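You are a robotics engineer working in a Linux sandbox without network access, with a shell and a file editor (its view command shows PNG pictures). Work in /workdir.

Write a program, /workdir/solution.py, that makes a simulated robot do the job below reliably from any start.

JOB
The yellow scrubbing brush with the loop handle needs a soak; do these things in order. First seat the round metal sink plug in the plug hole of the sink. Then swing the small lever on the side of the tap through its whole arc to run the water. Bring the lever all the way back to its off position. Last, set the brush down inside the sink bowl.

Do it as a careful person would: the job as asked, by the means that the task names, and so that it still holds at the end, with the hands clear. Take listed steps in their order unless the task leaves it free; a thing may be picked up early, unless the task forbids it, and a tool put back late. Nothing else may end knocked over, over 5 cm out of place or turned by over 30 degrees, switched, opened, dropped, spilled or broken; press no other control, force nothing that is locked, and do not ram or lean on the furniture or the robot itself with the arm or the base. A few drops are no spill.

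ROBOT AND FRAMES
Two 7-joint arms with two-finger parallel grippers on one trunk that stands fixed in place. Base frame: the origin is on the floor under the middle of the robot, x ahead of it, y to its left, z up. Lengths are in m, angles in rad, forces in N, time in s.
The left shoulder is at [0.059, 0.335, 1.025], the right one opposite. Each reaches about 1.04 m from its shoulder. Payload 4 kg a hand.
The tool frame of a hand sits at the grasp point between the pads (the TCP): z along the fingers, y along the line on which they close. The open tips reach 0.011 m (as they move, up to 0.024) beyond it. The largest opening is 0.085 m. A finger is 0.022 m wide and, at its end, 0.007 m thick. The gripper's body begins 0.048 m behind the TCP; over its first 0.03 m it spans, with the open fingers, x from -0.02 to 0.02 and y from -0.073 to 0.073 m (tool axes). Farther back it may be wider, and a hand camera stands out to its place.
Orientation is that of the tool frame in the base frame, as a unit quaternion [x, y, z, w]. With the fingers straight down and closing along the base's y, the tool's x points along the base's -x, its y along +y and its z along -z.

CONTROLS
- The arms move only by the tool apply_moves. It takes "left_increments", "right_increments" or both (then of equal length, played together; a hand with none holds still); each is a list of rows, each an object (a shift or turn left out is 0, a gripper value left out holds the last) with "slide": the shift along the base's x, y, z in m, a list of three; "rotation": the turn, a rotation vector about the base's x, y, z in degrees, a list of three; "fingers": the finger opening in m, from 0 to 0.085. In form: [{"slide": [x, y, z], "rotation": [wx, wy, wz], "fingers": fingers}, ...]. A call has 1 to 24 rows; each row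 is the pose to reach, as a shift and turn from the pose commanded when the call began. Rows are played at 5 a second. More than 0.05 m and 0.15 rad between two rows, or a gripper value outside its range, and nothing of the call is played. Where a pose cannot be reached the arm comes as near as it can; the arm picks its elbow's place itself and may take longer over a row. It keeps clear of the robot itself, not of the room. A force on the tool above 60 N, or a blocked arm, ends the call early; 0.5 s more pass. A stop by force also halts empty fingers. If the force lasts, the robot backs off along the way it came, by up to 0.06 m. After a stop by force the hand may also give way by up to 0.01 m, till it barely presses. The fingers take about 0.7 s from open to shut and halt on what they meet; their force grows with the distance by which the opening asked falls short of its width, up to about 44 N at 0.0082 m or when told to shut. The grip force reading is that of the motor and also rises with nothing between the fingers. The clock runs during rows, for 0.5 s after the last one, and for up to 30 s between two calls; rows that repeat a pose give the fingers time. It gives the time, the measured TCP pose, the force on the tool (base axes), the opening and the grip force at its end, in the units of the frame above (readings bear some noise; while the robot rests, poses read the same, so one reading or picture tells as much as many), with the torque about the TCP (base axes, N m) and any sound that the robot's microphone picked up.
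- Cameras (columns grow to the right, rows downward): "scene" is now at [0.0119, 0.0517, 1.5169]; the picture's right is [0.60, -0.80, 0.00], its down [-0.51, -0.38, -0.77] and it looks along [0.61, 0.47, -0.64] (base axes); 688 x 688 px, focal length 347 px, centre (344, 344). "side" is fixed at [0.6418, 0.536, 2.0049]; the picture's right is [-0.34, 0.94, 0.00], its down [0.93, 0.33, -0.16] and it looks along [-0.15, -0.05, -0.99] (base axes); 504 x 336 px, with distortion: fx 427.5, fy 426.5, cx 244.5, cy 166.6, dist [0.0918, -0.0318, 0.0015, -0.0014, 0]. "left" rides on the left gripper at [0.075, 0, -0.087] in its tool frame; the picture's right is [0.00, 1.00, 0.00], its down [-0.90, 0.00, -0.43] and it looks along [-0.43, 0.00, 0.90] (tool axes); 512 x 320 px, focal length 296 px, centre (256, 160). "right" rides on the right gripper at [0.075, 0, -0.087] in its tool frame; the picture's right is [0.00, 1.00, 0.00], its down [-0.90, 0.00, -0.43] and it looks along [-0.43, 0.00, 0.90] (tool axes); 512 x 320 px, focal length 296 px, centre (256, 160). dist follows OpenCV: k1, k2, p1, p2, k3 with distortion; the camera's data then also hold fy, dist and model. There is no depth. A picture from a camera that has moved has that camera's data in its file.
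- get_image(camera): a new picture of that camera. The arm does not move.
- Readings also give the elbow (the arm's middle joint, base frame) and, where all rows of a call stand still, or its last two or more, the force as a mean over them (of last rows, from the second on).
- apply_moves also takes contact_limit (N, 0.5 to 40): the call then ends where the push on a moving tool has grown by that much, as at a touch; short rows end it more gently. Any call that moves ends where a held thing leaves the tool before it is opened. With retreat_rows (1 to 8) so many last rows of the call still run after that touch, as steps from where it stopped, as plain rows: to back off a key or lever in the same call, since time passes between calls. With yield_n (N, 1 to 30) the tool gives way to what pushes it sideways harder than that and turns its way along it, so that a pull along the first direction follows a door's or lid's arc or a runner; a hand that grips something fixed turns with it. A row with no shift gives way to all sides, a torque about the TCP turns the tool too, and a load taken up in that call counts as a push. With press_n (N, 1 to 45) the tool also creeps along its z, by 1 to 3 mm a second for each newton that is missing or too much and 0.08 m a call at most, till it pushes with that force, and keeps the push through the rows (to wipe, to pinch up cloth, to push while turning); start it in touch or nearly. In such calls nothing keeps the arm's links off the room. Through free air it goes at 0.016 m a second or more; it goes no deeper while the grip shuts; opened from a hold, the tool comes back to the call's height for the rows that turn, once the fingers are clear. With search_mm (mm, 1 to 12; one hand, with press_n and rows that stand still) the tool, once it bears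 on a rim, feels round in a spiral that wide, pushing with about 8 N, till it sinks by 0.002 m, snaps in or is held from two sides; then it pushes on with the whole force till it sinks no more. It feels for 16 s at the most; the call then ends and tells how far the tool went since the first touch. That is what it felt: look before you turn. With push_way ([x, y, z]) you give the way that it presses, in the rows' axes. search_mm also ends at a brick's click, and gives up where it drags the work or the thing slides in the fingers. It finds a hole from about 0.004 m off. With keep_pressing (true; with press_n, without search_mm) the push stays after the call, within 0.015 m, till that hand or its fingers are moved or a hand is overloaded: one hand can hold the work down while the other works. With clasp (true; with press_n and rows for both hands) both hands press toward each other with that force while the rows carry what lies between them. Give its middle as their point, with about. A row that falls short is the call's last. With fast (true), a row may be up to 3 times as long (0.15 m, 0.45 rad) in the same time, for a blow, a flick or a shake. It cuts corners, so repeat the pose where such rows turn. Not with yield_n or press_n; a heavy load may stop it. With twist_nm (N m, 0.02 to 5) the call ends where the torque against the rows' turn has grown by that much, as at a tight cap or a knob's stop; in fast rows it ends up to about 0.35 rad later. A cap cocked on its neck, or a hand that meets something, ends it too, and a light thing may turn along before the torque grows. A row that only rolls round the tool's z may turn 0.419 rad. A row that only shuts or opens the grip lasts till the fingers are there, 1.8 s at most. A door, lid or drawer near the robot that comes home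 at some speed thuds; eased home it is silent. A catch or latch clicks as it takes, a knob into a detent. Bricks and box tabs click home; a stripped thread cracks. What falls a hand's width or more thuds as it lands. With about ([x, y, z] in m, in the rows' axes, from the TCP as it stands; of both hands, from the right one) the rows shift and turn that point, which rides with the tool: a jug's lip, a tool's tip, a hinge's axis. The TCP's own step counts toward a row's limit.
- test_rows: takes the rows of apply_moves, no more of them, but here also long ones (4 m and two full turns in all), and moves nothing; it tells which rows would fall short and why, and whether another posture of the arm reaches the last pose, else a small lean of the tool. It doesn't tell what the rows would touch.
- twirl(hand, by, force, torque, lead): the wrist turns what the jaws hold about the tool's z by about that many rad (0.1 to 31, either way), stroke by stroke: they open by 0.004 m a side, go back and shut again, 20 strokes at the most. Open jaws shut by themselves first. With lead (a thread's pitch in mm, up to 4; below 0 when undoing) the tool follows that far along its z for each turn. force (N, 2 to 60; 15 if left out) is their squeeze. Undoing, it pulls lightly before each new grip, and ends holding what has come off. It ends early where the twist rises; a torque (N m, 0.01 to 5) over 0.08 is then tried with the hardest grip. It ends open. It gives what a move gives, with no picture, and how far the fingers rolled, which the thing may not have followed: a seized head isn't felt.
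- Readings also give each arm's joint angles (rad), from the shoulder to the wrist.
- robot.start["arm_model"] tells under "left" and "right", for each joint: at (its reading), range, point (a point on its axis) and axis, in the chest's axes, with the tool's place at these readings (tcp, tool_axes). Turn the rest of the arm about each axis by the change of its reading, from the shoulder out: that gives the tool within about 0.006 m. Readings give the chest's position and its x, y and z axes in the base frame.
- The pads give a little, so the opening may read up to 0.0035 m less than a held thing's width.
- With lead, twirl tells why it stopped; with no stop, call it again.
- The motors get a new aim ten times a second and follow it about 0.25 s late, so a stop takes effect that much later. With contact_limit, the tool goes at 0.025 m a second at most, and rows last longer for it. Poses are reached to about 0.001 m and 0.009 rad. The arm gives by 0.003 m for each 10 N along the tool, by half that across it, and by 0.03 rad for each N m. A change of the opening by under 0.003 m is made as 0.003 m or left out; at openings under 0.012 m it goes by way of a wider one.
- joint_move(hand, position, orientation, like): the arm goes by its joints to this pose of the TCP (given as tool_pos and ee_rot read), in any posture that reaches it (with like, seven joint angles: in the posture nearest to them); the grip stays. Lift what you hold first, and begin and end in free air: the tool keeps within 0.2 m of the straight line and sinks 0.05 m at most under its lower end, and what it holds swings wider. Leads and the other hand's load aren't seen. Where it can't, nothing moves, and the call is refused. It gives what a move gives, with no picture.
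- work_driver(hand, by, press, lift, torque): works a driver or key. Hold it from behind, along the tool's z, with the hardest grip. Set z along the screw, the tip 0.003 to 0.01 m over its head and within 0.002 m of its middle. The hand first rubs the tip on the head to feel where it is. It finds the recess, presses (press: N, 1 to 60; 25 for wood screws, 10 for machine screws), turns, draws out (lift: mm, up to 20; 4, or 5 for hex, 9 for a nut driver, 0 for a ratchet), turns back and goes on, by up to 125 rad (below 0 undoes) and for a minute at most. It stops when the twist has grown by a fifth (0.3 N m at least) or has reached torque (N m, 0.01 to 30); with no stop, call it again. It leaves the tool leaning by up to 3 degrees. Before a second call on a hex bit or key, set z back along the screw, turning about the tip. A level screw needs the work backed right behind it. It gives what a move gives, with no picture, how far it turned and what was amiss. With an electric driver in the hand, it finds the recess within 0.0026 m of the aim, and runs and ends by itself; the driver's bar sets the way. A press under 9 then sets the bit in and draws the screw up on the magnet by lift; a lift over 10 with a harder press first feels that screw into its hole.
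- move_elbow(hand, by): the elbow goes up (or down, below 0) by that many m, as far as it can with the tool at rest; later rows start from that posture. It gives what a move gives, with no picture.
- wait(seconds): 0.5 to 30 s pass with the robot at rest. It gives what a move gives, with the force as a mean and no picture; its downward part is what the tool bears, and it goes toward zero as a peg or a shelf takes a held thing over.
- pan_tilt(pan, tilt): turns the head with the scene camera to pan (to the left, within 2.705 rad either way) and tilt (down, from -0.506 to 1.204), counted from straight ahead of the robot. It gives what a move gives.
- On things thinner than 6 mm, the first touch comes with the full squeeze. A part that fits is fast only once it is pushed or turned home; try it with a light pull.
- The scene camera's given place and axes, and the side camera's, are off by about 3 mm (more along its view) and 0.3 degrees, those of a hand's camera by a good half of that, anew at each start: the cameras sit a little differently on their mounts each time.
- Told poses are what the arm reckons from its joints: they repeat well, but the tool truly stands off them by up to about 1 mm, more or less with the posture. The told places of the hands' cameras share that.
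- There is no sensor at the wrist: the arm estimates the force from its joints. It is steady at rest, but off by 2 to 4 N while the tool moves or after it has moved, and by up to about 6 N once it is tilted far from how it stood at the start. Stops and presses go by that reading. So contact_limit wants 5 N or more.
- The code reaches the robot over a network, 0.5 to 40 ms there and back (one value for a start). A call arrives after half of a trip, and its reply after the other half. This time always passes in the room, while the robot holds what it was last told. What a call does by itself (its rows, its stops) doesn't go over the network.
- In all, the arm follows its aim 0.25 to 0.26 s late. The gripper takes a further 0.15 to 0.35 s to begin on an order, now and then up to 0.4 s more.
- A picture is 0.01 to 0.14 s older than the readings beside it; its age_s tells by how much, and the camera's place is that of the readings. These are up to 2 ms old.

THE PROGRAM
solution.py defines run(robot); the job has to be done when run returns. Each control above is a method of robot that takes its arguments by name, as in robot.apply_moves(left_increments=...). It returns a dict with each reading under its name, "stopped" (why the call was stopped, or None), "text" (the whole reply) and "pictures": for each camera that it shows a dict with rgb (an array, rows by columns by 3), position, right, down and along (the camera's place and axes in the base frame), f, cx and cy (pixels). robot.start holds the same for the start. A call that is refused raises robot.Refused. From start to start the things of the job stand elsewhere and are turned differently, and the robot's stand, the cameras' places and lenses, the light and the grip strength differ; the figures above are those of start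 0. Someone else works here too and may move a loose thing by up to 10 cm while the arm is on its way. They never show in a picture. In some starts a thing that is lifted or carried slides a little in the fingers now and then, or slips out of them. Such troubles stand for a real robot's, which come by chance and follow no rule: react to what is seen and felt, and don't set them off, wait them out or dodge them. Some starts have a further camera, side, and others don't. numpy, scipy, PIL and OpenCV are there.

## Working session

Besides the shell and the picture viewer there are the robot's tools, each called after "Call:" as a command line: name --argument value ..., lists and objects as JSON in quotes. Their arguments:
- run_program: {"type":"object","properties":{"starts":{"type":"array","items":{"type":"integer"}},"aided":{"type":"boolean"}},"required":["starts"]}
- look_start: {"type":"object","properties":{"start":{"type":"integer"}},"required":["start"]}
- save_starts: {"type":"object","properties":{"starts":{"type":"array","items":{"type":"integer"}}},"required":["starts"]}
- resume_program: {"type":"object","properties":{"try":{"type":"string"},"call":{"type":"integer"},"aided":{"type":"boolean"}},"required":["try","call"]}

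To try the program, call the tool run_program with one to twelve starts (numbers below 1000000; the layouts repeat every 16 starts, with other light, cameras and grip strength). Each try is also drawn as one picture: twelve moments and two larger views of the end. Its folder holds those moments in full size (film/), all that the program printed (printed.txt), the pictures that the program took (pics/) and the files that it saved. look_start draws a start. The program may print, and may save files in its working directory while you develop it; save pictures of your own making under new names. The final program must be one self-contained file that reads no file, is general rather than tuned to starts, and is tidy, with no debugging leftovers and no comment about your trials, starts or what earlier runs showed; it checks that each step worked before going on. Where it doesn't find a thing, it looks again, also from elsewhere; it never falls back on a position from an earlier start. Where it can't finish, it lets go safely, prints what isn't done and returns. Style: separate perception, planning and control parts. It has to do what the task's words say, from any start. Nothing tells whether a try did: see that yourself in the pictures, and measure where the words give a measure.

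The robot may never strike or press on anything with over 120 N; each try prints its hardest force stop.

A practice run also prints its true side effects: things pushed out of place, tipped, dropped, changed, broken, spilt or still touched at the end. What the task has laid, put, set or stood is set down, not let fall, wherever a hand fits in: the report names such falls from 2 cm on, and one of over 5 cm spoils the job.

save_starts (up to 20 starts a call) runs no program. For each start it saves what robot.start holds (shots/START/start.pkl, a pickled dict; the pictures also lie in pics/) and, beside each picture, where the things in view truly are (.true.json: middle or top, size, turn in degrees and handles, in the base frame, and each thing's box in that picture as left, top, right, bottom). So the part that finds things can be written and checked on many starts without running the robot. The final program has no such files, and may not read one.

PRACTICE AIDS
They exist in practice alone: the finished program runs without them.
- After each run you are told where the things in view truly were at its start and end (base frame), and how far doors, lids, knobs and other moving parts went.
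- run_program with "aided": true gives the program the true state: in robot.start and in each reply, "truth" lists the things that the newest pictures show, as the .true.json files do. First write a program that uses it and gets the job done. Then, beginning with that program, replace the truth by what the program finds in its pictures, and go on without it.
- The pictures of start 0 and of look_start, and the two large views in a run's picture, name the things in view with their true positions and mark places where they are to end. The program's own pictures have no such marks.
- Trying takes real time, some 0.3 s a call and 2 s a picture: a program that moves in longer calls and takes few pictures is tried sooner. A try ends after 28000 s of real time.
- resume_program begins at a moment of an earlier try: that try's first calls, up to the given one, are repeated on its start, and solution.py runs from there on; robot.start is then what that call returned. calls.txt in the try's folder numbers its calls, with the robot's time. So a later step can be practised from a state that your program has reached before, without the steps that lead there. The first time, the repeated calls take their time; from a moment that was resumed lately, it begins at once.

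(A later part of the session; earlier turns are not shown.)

```bash
cd /workdir && cat src/4_planning.py
```

```text
# ======================================================================================
# Planning
# ======================================================================================

STRAIGHT_DOWN = axes_from(-UP, -X)
ROW_SHIFT, LOADED_ROW_SHIFT, ROW_TURN = 0.045, 0.03, 0.12
GOOD_GAP = 0.03
CARRY_HEIGHT = 0.05
FAR_LOOK, NEAR_LOOK = 0.125, 0.055
PLUG_OPENING = 0.045
NOTHING = np.zeros((0, 4))

# The tool's pose in the frame of the thing, and the opening with which the fingers arrive.
Grasp = namedtuple("Grasp", "hold opening")


class OutOfReach(Trouble):
    """No pose or route was found for the arm."""


def pointing_down(yaw, tilt):
    """Fingers down, the camera on the side opposite to yaw, the fingers leaning towards yaw."""
    return turn(UP, yaw) @ turn(Y, -tilt) @ STRAIGHT_DOWN


def yaw_and_lean(orientation):
    """Split a tool orientation into a turn about the vertical and a lean that follows it."""
    axis = np.cross(-UP, orientation[:, 2])
    lean = unit(axis) * np.arctan2(length(axis), -orientation[2, 2])
    yaw = bearing(-(Rotation.from_rotvec(-lean).as_matrix() @ orientation)[:, 0])
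    return yaw, turn(UP, -yaw) @ lean


def straight(start, goal, spacing=ROW_SHIFT):
    """Rows along a line, turning the short way."""
    shift, swing = goal.p - start.p, rotation_vector(goal.R @ start.R.T)
    count = int(max(1, np.ceil(length(shift) / spacing), np.ceil(length(swing) / ROW_TURN)))
    return [Pose(start.p + shift * share, Rotation.from_rotvec(swing * share).as_matrix() @ start.R)
            for share in np.arange(1, count + 1) / count]


def working_body(opening):
    """The hand at work: its fingertips are meant to come close to things."""
    body = hand_body(opening)
    body[:, 3] -= np.interp(body[:, 2], [-0.06, 0.01], [0, 0.028])
    return body


def looking(tool, distance):
    """Backed off from a pose so that its place lies in the middle of the hand camera's picture."""
    aside = (distance - HAND_CAMERA[2]) * np.tan(HAND_CAMERA_SLANT) - HAND_CAMERA[0]
    return Pose(tool.at([aside, 0, -distance]), tool.R)


def grasp_poses(tool):
    return [tool, tool.backed(NEAR_LOOK), looking(tool, FAR_LOOK), tool.shifted(CARRY_HEIGHT * UP)]


def lever_pose(tap, angle, orientation):
    return Pose(tap.at(turn(X, angle) @ LEVER_GRIP), orientation)


def lever_arc(tap, start, end, orientation):
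    count = int(np.clip(abs(end - start) / rad(1.2), 1, 24))
    return [lever_pose(tap, angle, orientation) for angle in np.linspace(start, end, count + 1)[1:]]


def lever_angle(tap, point):
    _, y, z = tap.local(point)
    return np.arctan2(-y, z)


class Planner:
    """Chooses grasps, places and routes that the arm can reach and that keep it off the kitchen."""

    def __init__(self, shoulder):
        self.shoulder = shoulder
        self.sink = self.tap = None
        self.spout = NOTHING
        self.things = {}

    def set_sink(self, sink, tap, spout_angle):
        self.sink, self.tap = sink, tap
        axis = polyline(np.vstack([[0, 0, -0.05], SPOUT_AXIS]), 0.02)[0]
        self.spout = placed(np.column_stack([axis, np.full(len(axis), 0.016)]),
                            Pose(tap.p, tap.R @ turn(UP, spout_angle)))

    def note_lever(self):
        """Keep clear of the lever from now on."""
        self.things["lever"] = placed(LEVER_BODY, self.tap)

    def posture(self, pose):
        """With the elbow up: its place, the wrist's, the last joint's angle, and the ease (below 0: too near a limit)."""
        wrist = pose.backed(WRIST_TO_TCP).p
        span, out = length(wrist - self.shoulder), unit(wrist - self.shoulder)
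        above = unit(UP - out * out[2])
        along = min(UPPER_ARM, (UPPER_ARM ** 2 - FOREARM ** 2 + span ** 2) / (2 * span))
        elbow = self.shoulder + along * out + np.sqrt(UPPER_ARM ** 2 - along ** 2) * above
        forearm, (_, y, z) = unit(wrist - elbow), pose.R.T
        hinge = unit(np.cross(forearm, z))
        bend = np.arccos(np.clip(forearm @ z, -1, 1))
        twist = np.arccos(np.clip(np.cross(above, out) @ hinge, -1, 1))
        roll = np.arctan2(np.cross(hinge, y) @ z, hinge @ y) % (2 * np.pi) - np.pi
        ease = min((0.71 - span) * 10, (span - 0.28) * 10, 1.9 - bend, 2 * (bend - 0.25), 2.3 - twist, 2.85 - abs(roll))
        return elbow, wrist, roll, ease

    def wrist_turn(self, start, goal):
        return abs(self.posture(goal)[2] - self.posture(start)[2])

    def gap(self, spheres):
        """The least distance from these spheres to the worktop, the bowl, the wall, the tap and the known things."""
        local = self.sink.local(spheres[:, :3])
        beside = np.maximum(bowl_margin(local), WORKTOP_FRONT - local[:, 1])
        over = local[:, 2] - BOWL_DEPTH - 0.003
        worktop = np.where((beside > 0) & (over > 0), np.hypot(beside, over), np.maximum(beside, over))
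        fixed = np.minimum(np.minimum(worktop, local[:, 2]), WALL - local[:, 1])
        others = np.vstack([self.spout, *self.things.values()])
        loose = (length(spheres[:, None, :3] - others[:, :3]) - others[:, 3]).min(1)
        return (np.minimum(fixed, loose) - spheres[:, 3]).min()

    def rate(self, poses, body):
        """The gap and the ease at each of some poses of the tool."""
        ratings = []
        for pose in poses:
            elbow, wrist, _, ease = self.posture(pose)
            ratings.append((self.gap(np.vstack([placed(body, pose), arm_body(self.shoulder, elbow, wrist)])), ease))
        return np.transpose(ratings)

    def merit(self, poses, body):
        """Up to 2 for poses with room to spare and far from the arm's limits; below 0 for impossible ones."""
        gap, ease = self.rate(poses, body).min(1)
        if gap < 0.004 or ease < 0:
            return min(gap - 0.004, ease)
        return min(gap / 0.045, 1) + min(ease / 0.45, 1)

    def sweep(self, start, goal, loaded):
        """Rows along a line, turning the way that keeps the last joint off its stop and a load level."""
        (yaw0, lean0), (yaw1, lean1) = yaw_and_lean(start.R), yaw_and_lean(goal.R)
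        around = (bearing(goal.p - self.shoulder) - bearing(start.p - self.shoulder) + np.pi) % (2 * np.pi) - np.pi
        expected = around - (self.posture(goal)[2] - self.posture(start)[2])
        swing = expected + (yaw1 - yaw0 - expected + np.pi) % (2 * np.pi) - np.pi
        with_lean, after_lean = (swing, 0) if loaded else (0, swing)
        lean1 = turn(UP, after_lean) @ lean1
        count = int(max(1, np.ceil(length(goal.p - start.p) / (LOADED_ROW_SHIFT if loaded else ROW_SHIFT)),
                        np.ceil((abs(swing) + length(lean1 - lean0)) / ROW_TURN)))
        return [Pose(start.p + (goal.p - start.p) * share,
                     turn(UP, yaw0 + with_lean * share) @ Rotation.from_rotvec(lean0 + (lean1 - lean0) * share).as_matrix()
                     @ turn(UP, after_lean * share) @ STRAIGHT_DOWN)
                for share in np.arange(1, count + 1) / count]

    def detours(self, start, goal):
        """Lists of stops between two poses: none, then ever higher up and farther from the wall."""
        yield []
        top = max(start.p[2], goal.p[2])
        for rise, pull in sorted(itertools.product((0, 0.04, 0.09, 0.15, 0.22), (0, 0.05, 0.11, 0.18)), key=sum):
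            first, last = (pose.shifted((top + rise - pose.p[2]) * UP) for pose in (start, goal))
            back = -pull * self.sink.R[:, 1]
            yield [first.shifted(back), last.shifted(back)]
            if pull:
                yield [first, last.shifted(back)]
                yield [first.shifted(back), last]
        for height, radius in itertools.product((0.07, 0.12, 0.18), (0.36, 0.28)):
            ends = [pose.shifted(max(0, self.sink.p[2] + BOWL_DEPTH + height - pose.p[2]) * UP) for pose in (start, goal)]
            drawn_in = [Pose(self.shoulder + radius * heading(bearing(pose.p - self.shoulder)) + 0.44 * UP, pose.R)
                        .backed(-WRIST_TO_TCP) for pose in ends]
            yield ends[:1] + drawn_in + ends[1:]

    def route(self, start, goal, body, loaded):
        """Rows from one pose to another by the first way that is clear, else by the least tight one."""
        end_gaps, end_eases = self.rate([start, goal], body)
        ease_wanted = min(0.05, *end_eases) - 0.05
        least_lack, fallback = np.inf, None
        for detour in self.detours(start, goal):
            stops = [start] + detour + [goal]
            rows = [row for a, b in zip(stops, stops[1:]) if length(a.p - b.p) + np.abs(a.R - b.R).max() > 1e-6
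                    for row in self.sweep(a, b, loaded)] or [goal]
            gaps, eases = self.rate(rows, body)
            from_ends = np.array([[length((row.p - end.p)[:2]) for end in (start, goal)] for row in rows])
            gaps_wanted = np.minimum((end_gaps + 0.25 * from_ends).min(1), GOOD_GAP) - 0.004
            lack = max(0, (gaps_wanted - gaps).max()) + max(0, ease_wanted - eases.min()) / 10
            if lack == 0:
                return rows
            if lack < least_lack and gaps.min() > min(0.004, *end_gaps) - 0.004 and eases.min() > ease_wanted - 0.15:
                least_lack, fallback = lack, rows
        if fallback is None:
            raise OutOfReach("there is no clear route")
        return fallback

    def best(self, options, poses_of, body, what):
        """The option of most merit among pairs of a cost and an option."""
        top, choice = 0, None
        for cost, option in sorted(options, key=lambda pair: pair[0]):
            if 12 - cost <= top:
                break
            merit = self.merit(poses_of(option), body)
            if merit > 0 and 10 + merit - cost > top:
                top, choice = 10 + merit - cost, option
        if choice is None:
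            raise OutOfReach(f"the hand cannot reach {what}")
        return choice

    def view(self, target, start):
        """A pose, turned little from the start, from which the hand's camera looks down on a point."""
        wanted_yaw, _ = yaw_and_lean(start.R)
        options = [(abs(swing) / 2 + abs(tilt) + 3 * abs(extra),
                    looking(Pose(target, pointing_down(wanted_yaw + swing, tilt)), 0.22 + extra))
                   for swing in rad(np.arange(-180, 180, 15)) for tilt in rad(np.arange(-30, 46, 15))
                   for extra in (0, 0.06)]
        return self.best(options, lambda pose: [pose], hand_body(0.085), "a place to look from")

    def plug_grasp(self, plug, start):
        """By the knob, leaning about the line on which the fingers close."""
        wanted = bearing(plug.p - self.shoulder) - rad(35)
        options = []
        for swing, tilt in grid(rad(np.arange(-180, 180, 10)), rad([15, 22, 30, -8, -15, -22])):
            tool = Pose(plug.at(KNOB), pointing_down(wanted + swing, tilt)).backed(0.0155)
            options.append((abs(swing) / 3 + 2 * abs(tilt - rad(15)) + self.wrist_turn(start, tool) / 20, tool))
        tool = self.best(options, grasp_poses, working_body(PLUG_OPENING), "the plug")
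        return Grasp(plug.inverse().times(tool), PLUG_OPENING)

    def brush_grasp(self, brush, start):
        """By the handle's bar; a brush on its side by the upper edge of its plate and bristles."""
        standing = brush.R[2, 2] > 0.7
        upper = np.sign(brush.R[2, 1])
        point, inward = (BRUSH_GRIP, -UP) if standing else (np.array([0, 0.02 * upper, 0.0185]), -upper * Y)
        options = []
        for pitch, roll, nose in grid(rad(np.arange(-40, 41, 8)), rad(np.arange(-32, 33, 8)), (1, -1)):
            orientation = turn(X, roll) @ turn(Y if standing else UP, pitch) @ axes_from(inward, nose * X)
            tool = brush.times(Pose(point, orientation).backed(0.006 if standing else 0.012))
            options.append((0.6 * abs(pitch) + (1.3 if standing else 2.5) * abs(roll) + self.wrist_turn(start, tool) / 20, tool))
        opening = 0.06 if standing else 0.07
        tool = self.best(options, grasp_poses, working_body(opening), "the brush")
        return Grasp(brush.inverse().times(tool), opening)

    def plug_seat(self, hold):
        """The plug's pose in the hole, turned so that the arm keeps away from the spout and the rim."""
        hand_yaw, _ = yaw_and_lean(hold.R)
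        wanted = bearing(self.sink.R[:, 1]) - rad(25) - hand_yaw
        options = [(abs(swing) / 2, Pose(self.sink.p, turn(UP, wanted + swing)))
                   for swing in rad(np.arange(-180, 180, 10))]

        def poses_of(seat):
            tool = seat.times(hold)
            return [tool, tool.backed(0.07), self.over_hole(tool.R)]

        return self.best(options, poses_of, working_body(PLUG_OPENING), "the plug hole")

    def over_hole(self, orientation):
        """The pose from which the camera sees the hole past a plug in the hand."""
        return Pose(self.sink.p - orientation @ [0.044, 0, 0.14], orientation)

    def brush_place(self, hold, start):
        """The brush's pose on the bowl's floor, clear of the plug and the walls, with room for the hand."""
        roll = BRUSH_ROLLS[np.argmin(np.abs(BRUSH_ROLLS - row_of(start.times(hold.inverse()))[5]))]
        options = []
        for x, y, yaw in grid(np.arange(-0.15, 0.151, 0.0375), np.arange(-0.13, 0.08, 0.035), rad(np.arange(0, 360, 15))):
            brush = resting_brush(np.array([*self.sink.at([x, y, 0]), yaw + bearing(self.sink.R[:, 0]), 0, roll]))
            local = self.sink.local(brush.at(BRUSH_CORNERS))
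            spine = self.sink.local(brush.at(BRUSH_BODY[:, :3]))
            free = min(bowl_margin(local).min(), length(spine[:, :2]).min() - 0.018 - PLUG_RADIUS)
            if free > 0.018:
                options.append((max(0, 0.045 - free) * 25 + self.wrist_turn(start, brush.times(hold)) / 6, brush))

        def poses_of(brush):
            tool = brush.times(hold)
            return [tool, tool.backed(0.08), tool.shifted(0.12 * UP)]

        return self.best(options, poses_of, working_body(0.06), "a free place in the bowl")

    def lever_fork(self):
        """The orientation in which the parted fingers straddle the lever from its free side, camera on top."""
        mid_arc = self.tap.R @ turn(X, rad(20)) @ UP
        options = []
        for swing, dip in itertools.product(rad(np.arange(22, 63, 4)), rad(np.arange(12, 41, 4))):
            z = self.tap.R @ [-np.cos(swing) * np.cos(dip), np.sin(swing) * np.cos(dip), -np.sin(dip)]
            options.append((2 * abs(swing - rad(38)) + 2 * abs(dip - rad(24)), axes_from(z, mid_arc)))

        def poses_of(orientation):
            poses = [lever_pose(self.tap, angle, orientation) for angle in rad([-6, 20, 45])]
            return poses + [pose.backed(0.08) for pose in poses]

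        return self.best(options, poses_of, working_body(0.045), "the lever")

    def lane(self, tool, thing):
        """On the worktop far from the bowl: a first stop along the free strip near the front edge, else None."""
        x, y, _ = self.sink.local(thing.p)
        far = abs(x) - BOWL_HALF_WIDTH - 0.2
        if far < 0.03:
            return None
        inward = np.clip(y, WORKTOP_FRONT + 0.1, WORKTOP_FRONT + 0.155) - y
        return tool.shifted(self.sink.R @ [-np.sign(x) * min(far, 0.2), inward, 0])
```

```bash
cd /workdir && cat src/5_control.py src/9_dev.py tmp/drop.py tmp/dev.py tmp/v.sh
```

```text
# ======================================================================================
# Control
# ======================================================================================

ARM_STIFFNESS = 1700
HELD_OPENING = 0.011


class Slipped(Trouble):
    """What the hand held has left it."""


class Link:
    """The robot, with its newest readings."""

    def __init__(self, robot):
        self.robot, self.readings = robot, dict(robot.start)

    def call(self, name, **arguments):
        try:
            reply = getattr(self.robot, name)(**arguments)
        except self.robot.Refused as refusal:
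            raise Trouble(f"{name} was refused: {refusal}") from None
        self.readings.update(reply)
        return reply


class Arm:
    """One arm. Rows count from the commanded pose, so that is kept here as aim."""

    def __init__(self, link, side):
        self.link, self.side = link, side
        chest = Pose(np.array(link.readings["chest position"]), np.array(link.readings["chest axes"]).T)
        self.shoulder = chest.at(link.readings["arm_model"][side]["point"][1])
        self.aim = self.pose
        self.holding = False

    def reading(self, name):
        return np.array(self.link.readings[f"{self.side}_{name}"], float)

    @property
    def pose(self):
        return Pose(self.reading("tool_pos"), Rotation.from_quat(self.reading("ee_rot")).as_matrix())

    @property
    def opening(self):
        return float(self.reading("opening"))

    @property
    def force(self):
        return self.reading("force")

    def body(self):
        pose = self.pose
        return np.vstack([placed(hand_body(self.opening), pose),
                          arm_body(self.shoulder, self.reading("elbow"), pose.backed(WRIST_TO_TCP).p)])

    def play(self, poses, fingers=None, touch=None):
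        """Go through the poses. Tells whether a touch of that many newtons ended it early."""
        calls = -(-len(poses) // 24)
        for part in np.array_split(np.arange(len(poses)), calls):
            path = [self.aim] + [poses[i] for i in part]
            rows = [{"slide": (pose.p - self.aim.p).tolist(),
                     "rotation": np.degrees(rotation_vector(pose.R @ self.aim.R.T)).tolist()} for pose in path[1:]]
            if fingers is not None:
                rows[0]["fingers"] = float(fingers)
            limits = {"contact_limit": float(touch)} if touch else {}
            stopped = self.link.call("apply_moves", **{f"{self.side}_increments": rows}, **limits)["stopped"]
            touched = bool(stopped and touch and "as was asked" in stopped)
            self.aim = self._reached(path) if touched else self.pose if stopped else path[-1]
            if self.holding and (self.opening < HELD_OPENING or "left the tool" in (stopped or "")):
                self.holding = False
                raise Slipped("it slipped out of the fingers")
            if touched:
                return True
            if stopped:
                raise Trouble(stopped)
        return False

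    def _reached(self, path):
        rows = [row for a, b in zip(path, path[1:]) for row in straight(a, b, 0.0002)]
        return min(rows, key=lambda row: length(row.p - self.pose.p))

    def follow(self, poses, fingers=None, within=0.003):
        """Go through free air, and make sure of having arrived."""
        self.play(poses, fingers)
        goal = poses[-1]
        for _ in range(2):
            if length(goal.p - self.pose.p) <= within and length(rotation_vector(goal.R @ self.pose.R.T)) < 0.025:
                return
            if length(goal.p - self.pose.p) > 0.04:
                break
            self.aim = self.pose
            self.play(straight(self.aim, goal, 0.02))
        if length(goal.p - self.pose.p) > 0.006:
            self.aim = self.pose
            raise Trouble("the arm fell short of a pose")

    def move(self, goal, fingers=None, spacing=ROW_SHIFT, within=0.003):
        self.follow(straight(self.aim, goal, spacing), fingers, within)

    def feel(self, goal, force, spacing):
        """Go towards a pose till something is touched. Tells whether it was."""
        return self.play(straight(self.aim, goal, spacing), touch=force)

    def nudge(self, shift, spacing=0.002):
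        """Shift the aim while in touch with something, where the tool need not follow."""
        self.play(straight(self.aim, self.aim.shifted(shift), spacing))

    def press_down(self, force):
        """From a touch: push down with this force, then ease off again."""
        start, at_rest = self.aim, self.force[2]
        while (missing := force - (self.force[2] - at_rest)) > 2 and start.p[2] - self.aim.p[2] < 0.042:
            self.nudge(-np.clip(missing / ARM_STIFFNESS, 0.002, 0.014) * UP)
        self.nudge((self.pose.p[2] - self.aim.p[2]) * UP, 0.005)

    def resists_pull(self):
        """Whether what the hand holds stays put under a light pull upwards."""
        height = self.pose.p[2]
        self.nudge(0.0035 * UP)
        risen = self.pose.p[2] - height
        self.nudge(-0.0035 * UP)
        return risen < 0.0016

    def grip(self):
        self.play([self.aim], fingers=0)
        self.holding = self.opening >= HELD_OPENING

    def release(self, opening):
        self.holding = False
        self.play([self.aim], fingers=opening)

    def swing_aside(self, angle):
        """Swing about the shoulder, drawn in and high up."""
        out = (self.aim.p - self.shoulder) * [1, 1, 0]
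        height = max(self.aim.p[2], self.shoulder[2] + 0.2)
        count = int(np.ceil(abs(angle) / ROW_TURN))
        rows = []
        for share in np.arange(1, count + 1) / count:
            swing = turn(UP, angle * share)
            place = self.shoulder + swing @ (out + share * (0.33 * unit(out) - out))
            place[2] = self.aim.p[2] + share * (height - self.aim.p[2])
            rows += straight(rows[-1] if rows else self.aim, Pose(place, swing @ self.aim.R))
        self.follow(rows, within=0.01)


class Eyes:
    """Takes pictures with the head's camera and the working hand's."""

    def __init__(self, link, arm, other_arm):
        self.link, self.arm, self.other_arm = link, arm, other_arm
        self.first_gaze = self.gaze = tuple(link.readings["head pan, tilt"])

    def hand(self):
        shot = self.link.call("get_image", camera=self.arm.side)["pictures"][self.arm.side]
        return Picture(shot, placed(finger_body(self.arm.opening) + [0, 0, 0, 0.002], self.arm.pose))

    def head(self, pan=0.0, tilt=0.0):
        gaze = (self.first_gaze[0] + pan, float(np.clip(self.first_gaze[1] + tilt, -0.5, 1.2)))
        if gaze != self.gaze:
            self.link.call("pan_tilt", pan=gaze[0], tilt=gaze[1])
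            self.link.call("wait", seconds=0.5)
            self.gaze = gaze
        shot = self.link.call("get_image", camera="scene")["pictures"]["scene"]
        return Picture(shot, np.vstack([self.arm.body(), self.other_arm.body()]))




# ---- DEV ONLY
import json as _json, time as _time, sys as _sys
_L = {'n': 0, 'truth': {}, 'log': []}
_call = Link.call
_F = open('dev.txt', 'w'); _print = print
def _p(*a, **k): _print(*a, **k, file=_F); _F.flush()
def print(*a, **k): _print(*a, **k); _p('>>>', *a, **k)
def _r(v, k=1): return np.round(np.array(v, float), k).tolist()
def _dcall(self, name, **a):
    r = _call(self, name, **a); _L['n'] += 1
    _L['truth'] = {t['name']: t for t in r.get('truth') or []} or _L['truth']
    fr = _sys._getframe(1); names = []
    while fr and len(names) < 5: names.append(fr.f_code.co_name); fr = fr.f_back
    who = '<'.join(n for n in names[1:] if n not in ('follow', 'move', 'run', 'attempt', '<module>'))
    if name == 'get_image':
        r0, r = r, self.readings
        _L['log'].append(dict(cam=a['camera'], who=who, t=r['time'], opening=r['left_opening'], pos=r['left_tool_pos'], rot=r['left_ee_rot'], elbow=r['left_elbow'], rpos=r['right_tool_pos'], rrot=r['right_ee_rot'], relbow=r['right_elbow'], truth=r.get('truth')))
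        _json.dump(_L['log'], open('log.json', 'w'))
        _p(f"  [{_L['n']}] pic {len(_L['log'])} {a['camera']} {who}"); r = r0
    else:
        X_ = [l for l in r['text'].split('\n') if not l.startswith(('left_', 'right_', 'chest', 'head', 'time', 'left j', 'right j', 'stopped in'))]
        _p(f"  [{_L['n']}] t{r['time']} {who} {r['left_tool_pos']} F{r['left_force']} op{r['left_opening']} q{_r(r['left_joint angles'])} e{r['left_elbow'][2]}", ('STOP ' + r['stopped'][:130]) if r['stopped'] else '', ('TEXT ' + str(X_)) if X_ else '')
    return r
Link.call = _dcall
def _wrap(name, key=None):
    f = globals()[name]
    def g(*a, **k):
        t = _time.process_time(); out = f(*a, **k); o = out
        if isinstance(o, list): _p('   ', name, 'others', [round(float(x[1]), 2) for x in o[1:5]], end=''); o = o[0] if o else (None, 0)
        T = _L['truth'].get(key); e = ''
        if isinstance(o[0], Pose):
            row = row_of(o[0]); d = f'{_r(row[:3], 4)} ypr{_r(np.degrees(row[3:]))}'
            if T:
                c = o[0].at({'plug': [0, 0, .0135], 'scrubbing brush': [0, 0, .042]}.get(key, [0, 0, 0]))
                e = f"ERR {_r((c - T.get('centre', T.get('top'))) * 1000)} yaw {T.get('yaw')} tilt {T.get('tilt')}"
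        else:
            d = None if o[0] is None else round(float(np.degrees(o[0])), 1); e = f"true {T.get('now')}" if T else ''
        _p(f'    = {name} {d} m={float(o[1]):.2f} {e} ({_time.process_time() - t:.1f}s)')
        return out
    globals()[name] = g
for _n, _k in dict(find_sink='kitchen sink plug hole', refine_sink='kitchen sink plug hole', find_drain='kitchen sink plug hole', find_tap=None, find_spout='tap spout', find_lever='tap lever', find_plugs='plug', track_plug='plug', find_brushes='scrubbing brush').items(): _wrap(_n, _k)
PLUG = PLUG._replace(find=find_plugs); BRUSH = BRUSH._replace(find=find_brushes)

# ---- drop experiment: lets go of each thing once near the rim while carrying
_carry = Job.carry; _dropped = set()
def _dcarry(self, goal):
    hold = self.hold
    name = 'plug' if len(self.load) == len(PLUG_BODY) else 'brush'
    if name in _dropped or name not in DROP: return _carry(self, goal)
    _dropped.add(name)
    rng = np.random.default_rng(int(abs(self.arm.pose.p[0] * 1e5 + self.planner.sink.p[1] * 1e6)))
    stop = self.planner.lane(self.arm.aim, self.arm.aim.times(hold.inverse()))
    if stop is not None: self.go(stop)
    rows = self.planner.route(self.arm.aim, goal, np.vstack([hand_body(.02), self.load]), True)
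    want = rng.uniform(*DROP[name])
    k = next(i for i, r in enumerate(rows) if bowl_margin(self.planner.sink.local(r.p)) > want - .075)
    if k > 8: self.arm.follow(rows[:k - 8]); rows = rows[k - 8:]; k = 8
    a = self.arm.aim; rows = rows[:k + 5]
    R_ = [{"slide": (p.p - a.p).tolist(), "rotation": np.degrees(rotation_vector(p.R @ a.R.T)).tolist()} for p in rows]
    R_[k]['fingers'] = .06
    self.link.call('apply_moves', left_increments=R_); self.arm.aim = rows[-1]; self.arm.holding = False
    self.link.call('wait', seconds=1.5); self.link.call('get_image', camera='left')
    t = _L['truth'].get({'brush': 'scrubbing brush'}.get(name, name))
    print('DROP', name, round(want, 3), t and (_r(self.planner.sink.local(t['centre']), 3), t['yaw'], t['tilt'], t['foot_top_z'], t['size']))
    raise Slipped('x')
Job.carry = _dcarry

DROP = {'plug': (-.04, .01), 'brush': (-.05, .02)}
def _skip(self): self.planner.note_lever()
Job.run_water = _skip
import sys,glob,json,pickle,time,os
import numpy as np
from PIL import Image
_src=''.join(open(f).read() for f in sorted(glob.glob('/workdir/src/[1-6]_*.py')))
exec(compile(_src,'solution','exec'))
def shot(p):
    d=json.load(open(p.replace('.png','.json'))); d['rgb']=np.array(Image.open(p).convert('RGB')); return d
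def tool_of(d):
    C=np.column_stack([d['right'],d['down'],d['along']]); M=np.column_stack([[0,1,0],[-.903,0,-.43],[-.43,0,.903]])
    R=Rotation.from_matrix(C@M.T).as_matrix(); return Pose(np.array(d['position'])-R@HAND_CAMERA,R)
def hand_pic(p,opening=.085):
    d=shot(p); return Picture(d,placed(finger_body(opening),tool_of(d)))
def truth(s):
    T={}
    for f in sorted(glob.glob(f'/workdir/shots/{s%16}/pics/*.true.json')):
        for t in json.load(open(f))['things']: T[t['name']]=t
    return T
def true_sink(s): return Pose(np.array(truth(s)['kitchen sink plug hole']['top']),turn(UP,rad(-45)))
def draw(pic,items,k=2,crop=None,dim=True):
    im=pic.rgb.copy()
    if dim: im[pic.seen==0]=im[pic.seen==0]//2+np.array([0,0,90],'u1')
    x0,y0,x1,y1=crop or (0,0,im.shape[1],im.shape[0])
    im=cv2.warpAffine(im,np.array([[k,0,(-x0+.5)*k-.5],[0,k,(-y0+.5)*k-.5]],float),(int((x1-x0)*k),int((y1-y0)*k)),flags=cv2.INTER_CUBIC)
    for o,pose,col in items:
        P=pose.at(o.points); P=P+o.radii[:,None]*unit(np.cross(o.tangents@pose.R.T,P-pic.camera.p))
        for q in (pic.project(P)-[x0,y0]+.5)*k: cv2.circle(im,(int(q[0]),int(q[1])),1,col,-1)
    return im
def around(pic,P,half):
    q=pic.project(P).astype(int); return (q[0]-half,q[1]-half,q[0]+half,q[1]+half)
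def sheet(ims,cols,name='/workdir/tmp/a.png'):
    w=max(i.shape[1] for i in ims);h=max(i.shape[0] for i in ims)
    M=np.zeros((h*((len(ims)+cols-1)//cols),w*cols,3),'u1')
    for k,i in enumerate(ims): M[k//cols*h:k//cols*h+i.shape[0],k%cols*w:k%cols*w+i.shape[1]]=i
    Image.fromarray(M).save(name)
def mm(v): return np.round(np.array(v)*1000,1)

def run_pics(d):
    """list of (Picture, logentry, truthdict, toolpose) for a run folder"""
    L=json.load(open(d+'/log.json')); fs=sorted(f for f in glob.glob(d+'/pics/*.png') if not os.path.basename(f).startswith('000_'))
    assert len(fs)==len(L),(len(fs),len(L))
    return list(zip(fs,L))
def load(f,l):
    tool=Pose(np.array(l['pos']),Rotation.from_quat(l['rot']).as_matrix())
    T={t['name']:t for t in l.get('truth') or []}
    if l['cam']=='left': body=placed(finger_body(l['opening'])+[0,0,0,.002],tool)
    else:
        rt=Pose(np.array(l['rpos']),Rotation.from_quat(l['rrot']).as_matrix())
        body=np.vstack([placed(hand_body(l['opening']),tool),arm_body(np.array([.059,.335,1.025]),np.array(l['elbow']),tool.backed(.31).p),placed(hand_body(.085),rt),arm_body(np.array([.059,-.335,1.025]),np.array(l['relbow']),rt.backed(.31).p)])
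    return Picture(shot(f),body),tool,T
def true_brush(T):
    b=T['scrubbing brush']; R=turn(UP,rad(b['yaw'])); return Pose(np.array(b['centre'])-R@[0,0,.042],R)
def draw_brush(pic,pose,im=None,col=(255,0,0),k=1):
    im=cv2.resize(pic.rgb,None,fx=k,fy=k,interpolation=cv2.INTER_CUBIC) if im is None else im
    for part in YELLOW_PARTS: cv2.polylines(im,[cv2.convexHull(np.int32((pic.project(pose.at(part))+.5)*k))],True,col,1)
    return im
def gray(a): return np.dstack([np.uint8(np.clip(a,0,1)*255)]*3)
def true_brush(T):
    b=T['scrubbing brush']; c=np.array(b['centre']); best=None
    if b['tilt']<3 or not b.get('handles'):
        R=turn(UP,rad(b['yaw'])); return Pose(c-R@[0,0,.042],R)
    for s in (1,-1):
        R=turn(UP,rad(b['yaw']))@turn(X,s*rad(b['tilt']))
        e=length(c+R@[-.009,0,.033]-b['handles'][0])
        if best is None or e<best[0]: best=(e,Pose(c-R@[0,0,.042],R))
    return best[1]
#!/bin/bash
# v.sh dir from to : compact view of dev.txt
sed -n "${2:-1},${3:-1000}p" /workdir/runs/$1/dev.txt | sed -E 's/ q\[[^]]*\] e[0-9.]+//; s/STOP stopped in row ([0-9]+) \(left hand\): the force on the tool changed.*/TOUCH r\1/; s/, / /g; s/ypr\[0.0 0.0 0.0\]//; s/ +/ /g' | cut -c1-${4:-260}
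```

```bash
cd /workdir && cat src/6_job.py
```

```text
# ======================================================================================
# The job
# ======================================================================================

# What differs between the plug and the brush when they are looked for and picked up.
Kind = namedtuple("Kind", "name body mark find sure plan_grasp widths")
PLUG = Kind("plug", PLUG_BODY, KNOB, find_plugs, 0.3, Planner.plug_grasp, (0.014, 0.026))
BRUSH = Kind("brush", BRUSH_BODY, BRUSH_GRIP, find_brushes, 0.55, Planner.brush_grasp, (0.016, 0.05))

ATTEMPTS = 10
SEATING_FORCES = (42, 48)
LEVER_FORCES = (16, 26, 40)
FORK_OPEN, FORK_NARROW = 0.045, 0.026


class Lost(Trouble):
    """A thing is nowhere to be seen."""


class Job:
    def __init__(self, robot):
        self.link = Link(robot)
        self.arm, self.other_arm = Arm(self.link, "left"), Arm(self.link, "right")
        self.eyes = Eyes(self.link, self.arm, self.other_arm)
        self.planner = Planner(self.arm.shoulder)
        self.seen_at = {}
        self.lever = 0.0
        self.hold = self.load = None

    # ---- getting about

    def go(self, goal, fingers=None, within=0.003):
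        body = np.vstack([hand_body(max(self.arm.opening, fingers or 0)), self.load if self.arm.holding else NOTHING])
        self.arm.follow(self.planner.route(self.arm.aim, goal, body, self.arm.holding), fingers, within)

    def step_aside(self):
        """Take the hand out of the head camera's view of the sink and the worktop."""
        outward = bearing(self.planner.sink.p - self.arm.shoulder) + rad(30)
        place = self.arm.shoulder + 0.33 * heading(outward) + 0.2 * UP
        self.go(Pose(place, pointing_down(outward - rad(40), 0)), fingers=0.085, within=0.01)

    # ---- finding things

    def survey(self):
        """Clear the view, then find the sink and its tap: roughly by the head's camera, finely by the hand's."""
        self.other_arm.swing_aside(rad(-50))
        self.arm.swing_aside(rad(60))
        for pan, tilt in ((0, 0), (0.3, 0.1), (-0.35, 0.1), (0.8, 0), (-0.8, 0)):
            overview = self.eyes.head(pan, tilt)
            sink, match = find_sink(overview)
            if match > 0.3 and self.measure_sink(sink, overview):
                self.note_things(overview)
                return
        raise Trouble("the sink was not found")

    def measure_sink(self, rough, overview):
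        tap = Pose(rough.at(TAP_ON_SINK), rough.R)
        spout_angle, _ = find_spout([overview], tap)
        self.planner.set_sink(rough, tap, spout_angle)
        pictures = []
        for place, swing in (([-0.06, -0.17, 0.42], -20), ([0.12, -0.15, 0.36], -5)):
            self.go(Pose(rough.at(place), pointing_down(bearing(rough.R[:, 1]) + rad(swing - 15), rad(15))))
            pictures.append(self.eyes.hand())
        sink, match = refine_sink(pictures, rough)
        self.planner.set_sink(sink, Pose(sink.at(TAP_ON_SINK), sink.R), spout_angle)
        return match > 0.3

    def note(self, kind, pose):
        self.seen_at[kind.name] = pose
        self.planner.things[kind.name] = placed(kind.body, pose)

    def note_things(self, overview):
        for kind in (PLUG, BRUSH):
            pose = self.pick_out(kind, overview)
            if pose is not None:
                self.note(kind, pose)

    def pick_out(self, kind, picture):
        fits = kind.find(picture, self.planner.sink)
        return fits[0][0] if fits and fits[0][1] > kind.sure else None

    def likely_places(self, kind, last_known):
        """Where a thing last was, then where the head's camera seems to show it, then everywhere in turn."""
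        sink = self.planner.sink
        if last_known is not None:
            yield last_known
        for pan, tilt in ((0, 0), (-0.35, 0.1)):
            self.step_aside()
            guesses = [pose.p for pose, match in kind.find(self.eyes.head(pan, tilt), sink) if match > 0.6 * kind.sure]
            yield from distinct(guesses, 0.06)[:2]
        yield from sink.at(grid((-0.1, 0.1), (-0.11, 0.05), [0.0]))
        yield from sink.at(grid((0.33, 0.53, 0.73, -0.36), (-0.24, -0.08, 0.1), [BOWL_DEPTH]))

    def search(self, kind, last_known):
        """Look for a thing with the hand's camera; a doubtful sighting gets a second look from straight over it."""
        for target in self.likely_places(kind, last_known):
            for _ in range(2):
                try:
                    self.go(self.planner.view(target, self.arm.aim), fingers=0.085)
                except OutOfReach:
                    break
                fits = kind.find(self.eyes.hand(), self.planner.sink)
                if not fits or fits[0][1] < 0.6 * kind.sure:
                    break
                if fits[0][1] > kind.sure:
                    return fits[0][0]
                target = fits[0][0].p
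        raise Lost(f"the {kind.name} was not found")

    # ---- picking up

    def pick_up(self, kind, last_known):
        """Take a thing and lift it. The hold is then the tool's pose in the thing's frame."""
        pose = self.seen_at.pop(kind.name, None)
        for _ in range(ATTEMPTS):
            self.planner.things.pop(kind.name, None)
            if pose is None:
                pose = self.search(kind, last_known)
            last_known = pose.p
            grasp = kind.plan_grasp(self.planner, pose, self.arm.aim)
            pose, arrived = self.approach(kind, pose, grasp)
            if not arrived:
                continue
            self.arm.grip()
            if kind.widths[0] < self.arm.opening < kind.widths[1]:
                self.hold = pose.inverse().times(self.arm.pose)
                self.load = placed(kind.body, self.hold.inverse())
                self.arm.move(self.arm.aim.shifted(CARRY_HEIGHT * UP), spacing=0.015)
                return
            self.arm.release(grasp.opening)
            self.arm.move(self.arm.aim.backed(0.06))
            pose = None
        raise Trouble(f"the {kind.name} could not be picked up")

    def approach(self, kind, pose, grasp):
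        """Bring the open fingers around a thing, looking at it anew on the way. Gives its pose and whether they are there."""
        self.planner.things[kind.name] = placed(kind.body, pose)
        self.go(looking(pose.times(grasp.hold), FAR_LOOK), fingers=0.085)
        self.planner.things.pop(kind.name)
        for tolerance in (0.035, 0.008):
            expected, pose = pose, self.pick_out(kind, self.eyes.hand())
            if pose is None:
                return None, False
            pose = self.aligned(kind, pose, expected)
            if length(pose.at(kind.mark) - expected.at(kind.mark)) > tolerance \
                    or length(rotation_vector(pose.R @ expected.R.T)) > 0.1 + 6 * tolerance:
                return pose, False
            self.arm.move(pose.times(grasp.hold).backed(NEAR_LOOK), fingers=grasp.opening, within=0.0015)
        touched = self.arm.feel(pose.times(grasp.hold), 8, 0.005)
        if not touched and self.still_there(kind, pose):
            return pose, True
        self.arm.move(self.arm.aim.backed(0.06))
        return None, False

    @staticmethod
    def aligned(kind, pose, expected):
        """The brush looks much alike from both ends: keep to the end that was planned for."""
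        if kind is BRUSH and pose.R[:, 0] @ expected.R[:, 0] < 0:
            return Pose(pose.p, pose.R @ turn(UP, np.pi))
        return pose

    def still_there(self, kind, pose):
        picture = self.eyes.hand()
        if kind is BRUSH:
            return brush_match(picture, pose) > 0.55
        found, match = find_near([picture], PLUG_OUTLINE, pose, 0.008)
        return match > 0.25 and length((found.p - pose.p)[:2]) < 0.005

    def held(self):
        """The pose of the thing in the hand."""
        return self.arm.pose.times(self.hold.inverse())

    def carry(self, goal):
        stop = self.planner.lane(self.arm.aim, self.held())
        if stop is not None:
            self.go(stop)
        self.go(goal)

    def set_down(self, reach):
        """Lower what the hand holds till it stands, then open and draw back. Tells whether it met a support."""
        landed = self.arm.feel(self.arm.aim.shifted(-reach * UP), 6, 0.003)
        if landed:
            self.arm.press_down(10)
        self.arm.release(min(0.085, self.arm.opening + 0.03))
        self.arm.move(self.arm.aim.backed(0.06), spacing=0.02)
        return landed

    def under_hand(self):
        """The point of the worktop, or of the bowl's floor, that lies under the hand."""
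        local = self.planner.sink.local(self.arm.pose.p)
        local[2] = 0 if bowl_margin(local) > 0 else BOWL_DEPTH
        return self.planner.sink.at(local)

    def attempt(self, kind, put):
        """Pick a thing up and put it in its place; again if it slips away, is in trouble or does not end up there."""
        last_known = None
        for _ in range(ATTEMPTS):
            try:
                if last_known is not None:
                    self.arm.move(self.arm.aim.backed(0.03), spacing=0.015)
                if not self.arm.holding:
                    self.pick_up(kind, last_known)
                put()
                return
            except Lost:
                raise
            except Trouble as trouble:
                print(f"Trying the {kind.name} again: {trouble}.")
                last_known = self.under_hand()
        raise Trouble(f"the {kind.name} could not be brought to its place")

    # ---- the plug

    def seat_plug(self):
        self.attempt(PLUG, self.put_plug)

    def put_plug(self):
        self.carry(self.planner.over_hole(self.planner.plug_seat(self.hold).times(self.hold).R))
        picture = self.eyes.hand()
        hole, match = find_drain(picture, self.planner.sink)
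        if match < 0.4:
            hole = self.planner.sink
        self.lower_plug(picture, hole.p + 0.05 * UP)
        self.lower_plug(self.eyes.hand(), hole.p + 0.014 * UP)
        self.arm.nudge((hole.p - self.held().p) * [1, 1, 0])
        fast = self.arm.feel(self.arm.aim.shifted(-0.03 * UP), 6, 0.0015) and self.press_plug_home()
        self.arm.release(PLUG_OPENING)
        self.arm.move(self.arm.aim.backed(0.06), spacing=0.02)
        plug, match = find_near([self.eyes.hand()], PLUG_OUTLINE, Pose(hole.p, np.eye(3)), 0.015)
        if match < 0.3:
            raise Trouble("it is not over the hole")
        self.note(PLUG, plug)
        offset = length(plug.p - hole.p)
        print(f"The plug is pressed in {offset * 1000:.1f} mm off centre; it {'holds' if fast else 'gives'} under a light pull.")
        if offset > (0.0035 if fast else 0.002):
            raise Trouble("it does not sit true")

    def lower_plug(self, picture, goal):
        """See how the plug sits in the fingers and bring it to a point."""
        plug, match = track_plug(picture, self.held())
        if match > 0.3:
            self.hold = plug.inverse().times(self.arm.pose)
        self.arm.move(self.arm.pose.shifted(goal - self.held().p), spacing=0.02, within=0.0015)

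    def press_plug_home(self):
        """Tells whether the plug holds afterwards."""
        for force in SEATING_FORCES:
            self.arm.press_down(force)
            if self.arm.resists_pull():
                return True
        self.arm.press_down(SEATING_FORCES[-1])
        return False

    # ---- the lever

    def run_water(self):
        self.measure_tap()
        try:
            self.bring_lever(LEVER_ARC)
        finally:
            self.bring_lever(0.0)
        self.planner.note_lever()

    def measure_tap(self):
        """Find the tap from two sides, and the lever's angle."""
        near = lever_pose(self.planner.tap, 0, self.planner.lever_fork())
        pictures = []
        for view in (near.backed(0.16).shifted(-0.1 * self.planner.tap.R[:, 1]), near.backed(0.08)):
            self.go(view, fingers=0.085)
            pictures.append(self.eyes.hand())
        tap, match = find_tap(pictures, self.planner.tap)
        if match < 0.25:
            raise Trouble("the tap was not found")
        self.planner.tap = tap
        self.lever, _ = find_lever(pictures, tap)

    def bring_lever(self, stop):
        """Lead the lever to one end of its arc, more firmly each time, till the camera shows it there."""
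        tap, fork = self.planner.tap, self.planner.lever_fork()
        for force in LEVER_FORCES:
            felt = self.throw_lever(fork, stop, force)
            self.arm.move(lever_pose(tap, LEVER_ARC / 4, fork).backed(0.08))
            self.lever, match = find_lever([self.eyes.hand()], tap)
            if match > 0.3 and abs(self.lever - stop) < rad(4.5 if felt else 1.5):
                print(f"The lever stands at {np.degrees(abs(self.lever)):.0f} degrees.")
                return
        raise Trouble("the lever did not reach the end of its arc")

    def throw_lever(self, fork, stop, force):
        """Lead the lever between the parted fingers towards a stop, then draw off. Tells whether the stop was felt."""
        tap, way = self.planner.tap, 1 if stop else -1
        around = lever_pose(tap, self.lever, fork)
        self.arm.move(around.backed(0.06), fingers=FORK_OPEN)
        felt = False
        if not self.arm.feel(around, 10, 0.005):
            self.arm.release(FORK_NARROW)
            near_stop = stop - way * rad(8)
            if way * (near_stop - self.lever) < rad(15):
                felt = self.arm.play(lever_arc(tap, self.lever, stop + way * rad(15), fork), touch=force)
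            elif not self.arm.play(lever_arc(tap, self.lever, near_stop, fork), touch=force):
                felt = self.arm.play(lever_arc(tap, near_stop, stop + way * rad(15), fork), touch=8)
            eased = lever_pose(tap, lever_angle(tap, self.arm.pose.p) - way * rad(4), fork)
            self.arm.play(straight(self.arm.aim, eased, 0.005))
            self.arm.release(FORK_OPEN)
        self.arm.move(self.arm.aim.backed(0.07), spacing=0.02)
        return felt

    # ---- the brush

    def place_brush(self):
        self.attempt(BRUSH, self.put_brush)

    def put_brush(self):
        place = self.planner.brush_place(self.hold, self.arm.aim)
        self.carry(place.times(self.hold).shifted(0.04 * UP))
        if not self.set_down(0.06):
            raise Trouble("it met no support")
        brush = self.pick_out(BRUSH, self.eyes.hand())
        if brush is None:
            brush = self.search(BRUSH, place.p)
        self.note(BRUSH, brush)
        local = self.planner.sink.local(brush.at(BRUSH_MIDDLE))
        if bowl_margin(local) < 0 or local[2] > BOWL_DEPTH / 2:
            raise Trouble("it is not in the bowl")
        print("The brush rests in the bowl.")

    # ---- the end

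    def let_go(self):
        """Set down whatever is still held, and take the hand clear of everything."""
        if self.arm.holding:
            self.set_down(self.arm.pose.p[2] - self.under_hand()[2])
        if self.planner.sink is not None:
            self.step_aside()


def run(robot):
    job = Job(robot)
    steps = [("find the sink", job.survey), ("seat the plug", job.seat_plug),
             ("run the water and shut it off", job.run_water), ("set the brush in the bowl", job.place_brush)]
    try:
        while steps:
            steps[0][1]()
            steps.pop(0)
        print("The job is done.")
    except Trouble as trouble:
        print(f"Not done: {', '.join(name for name, _ in steps)} ({trouble}).")
    try:
        job.let_go()
    except Trouble as trouble:
        print(f"The hand could not be drawn back ({trouble}).")
```

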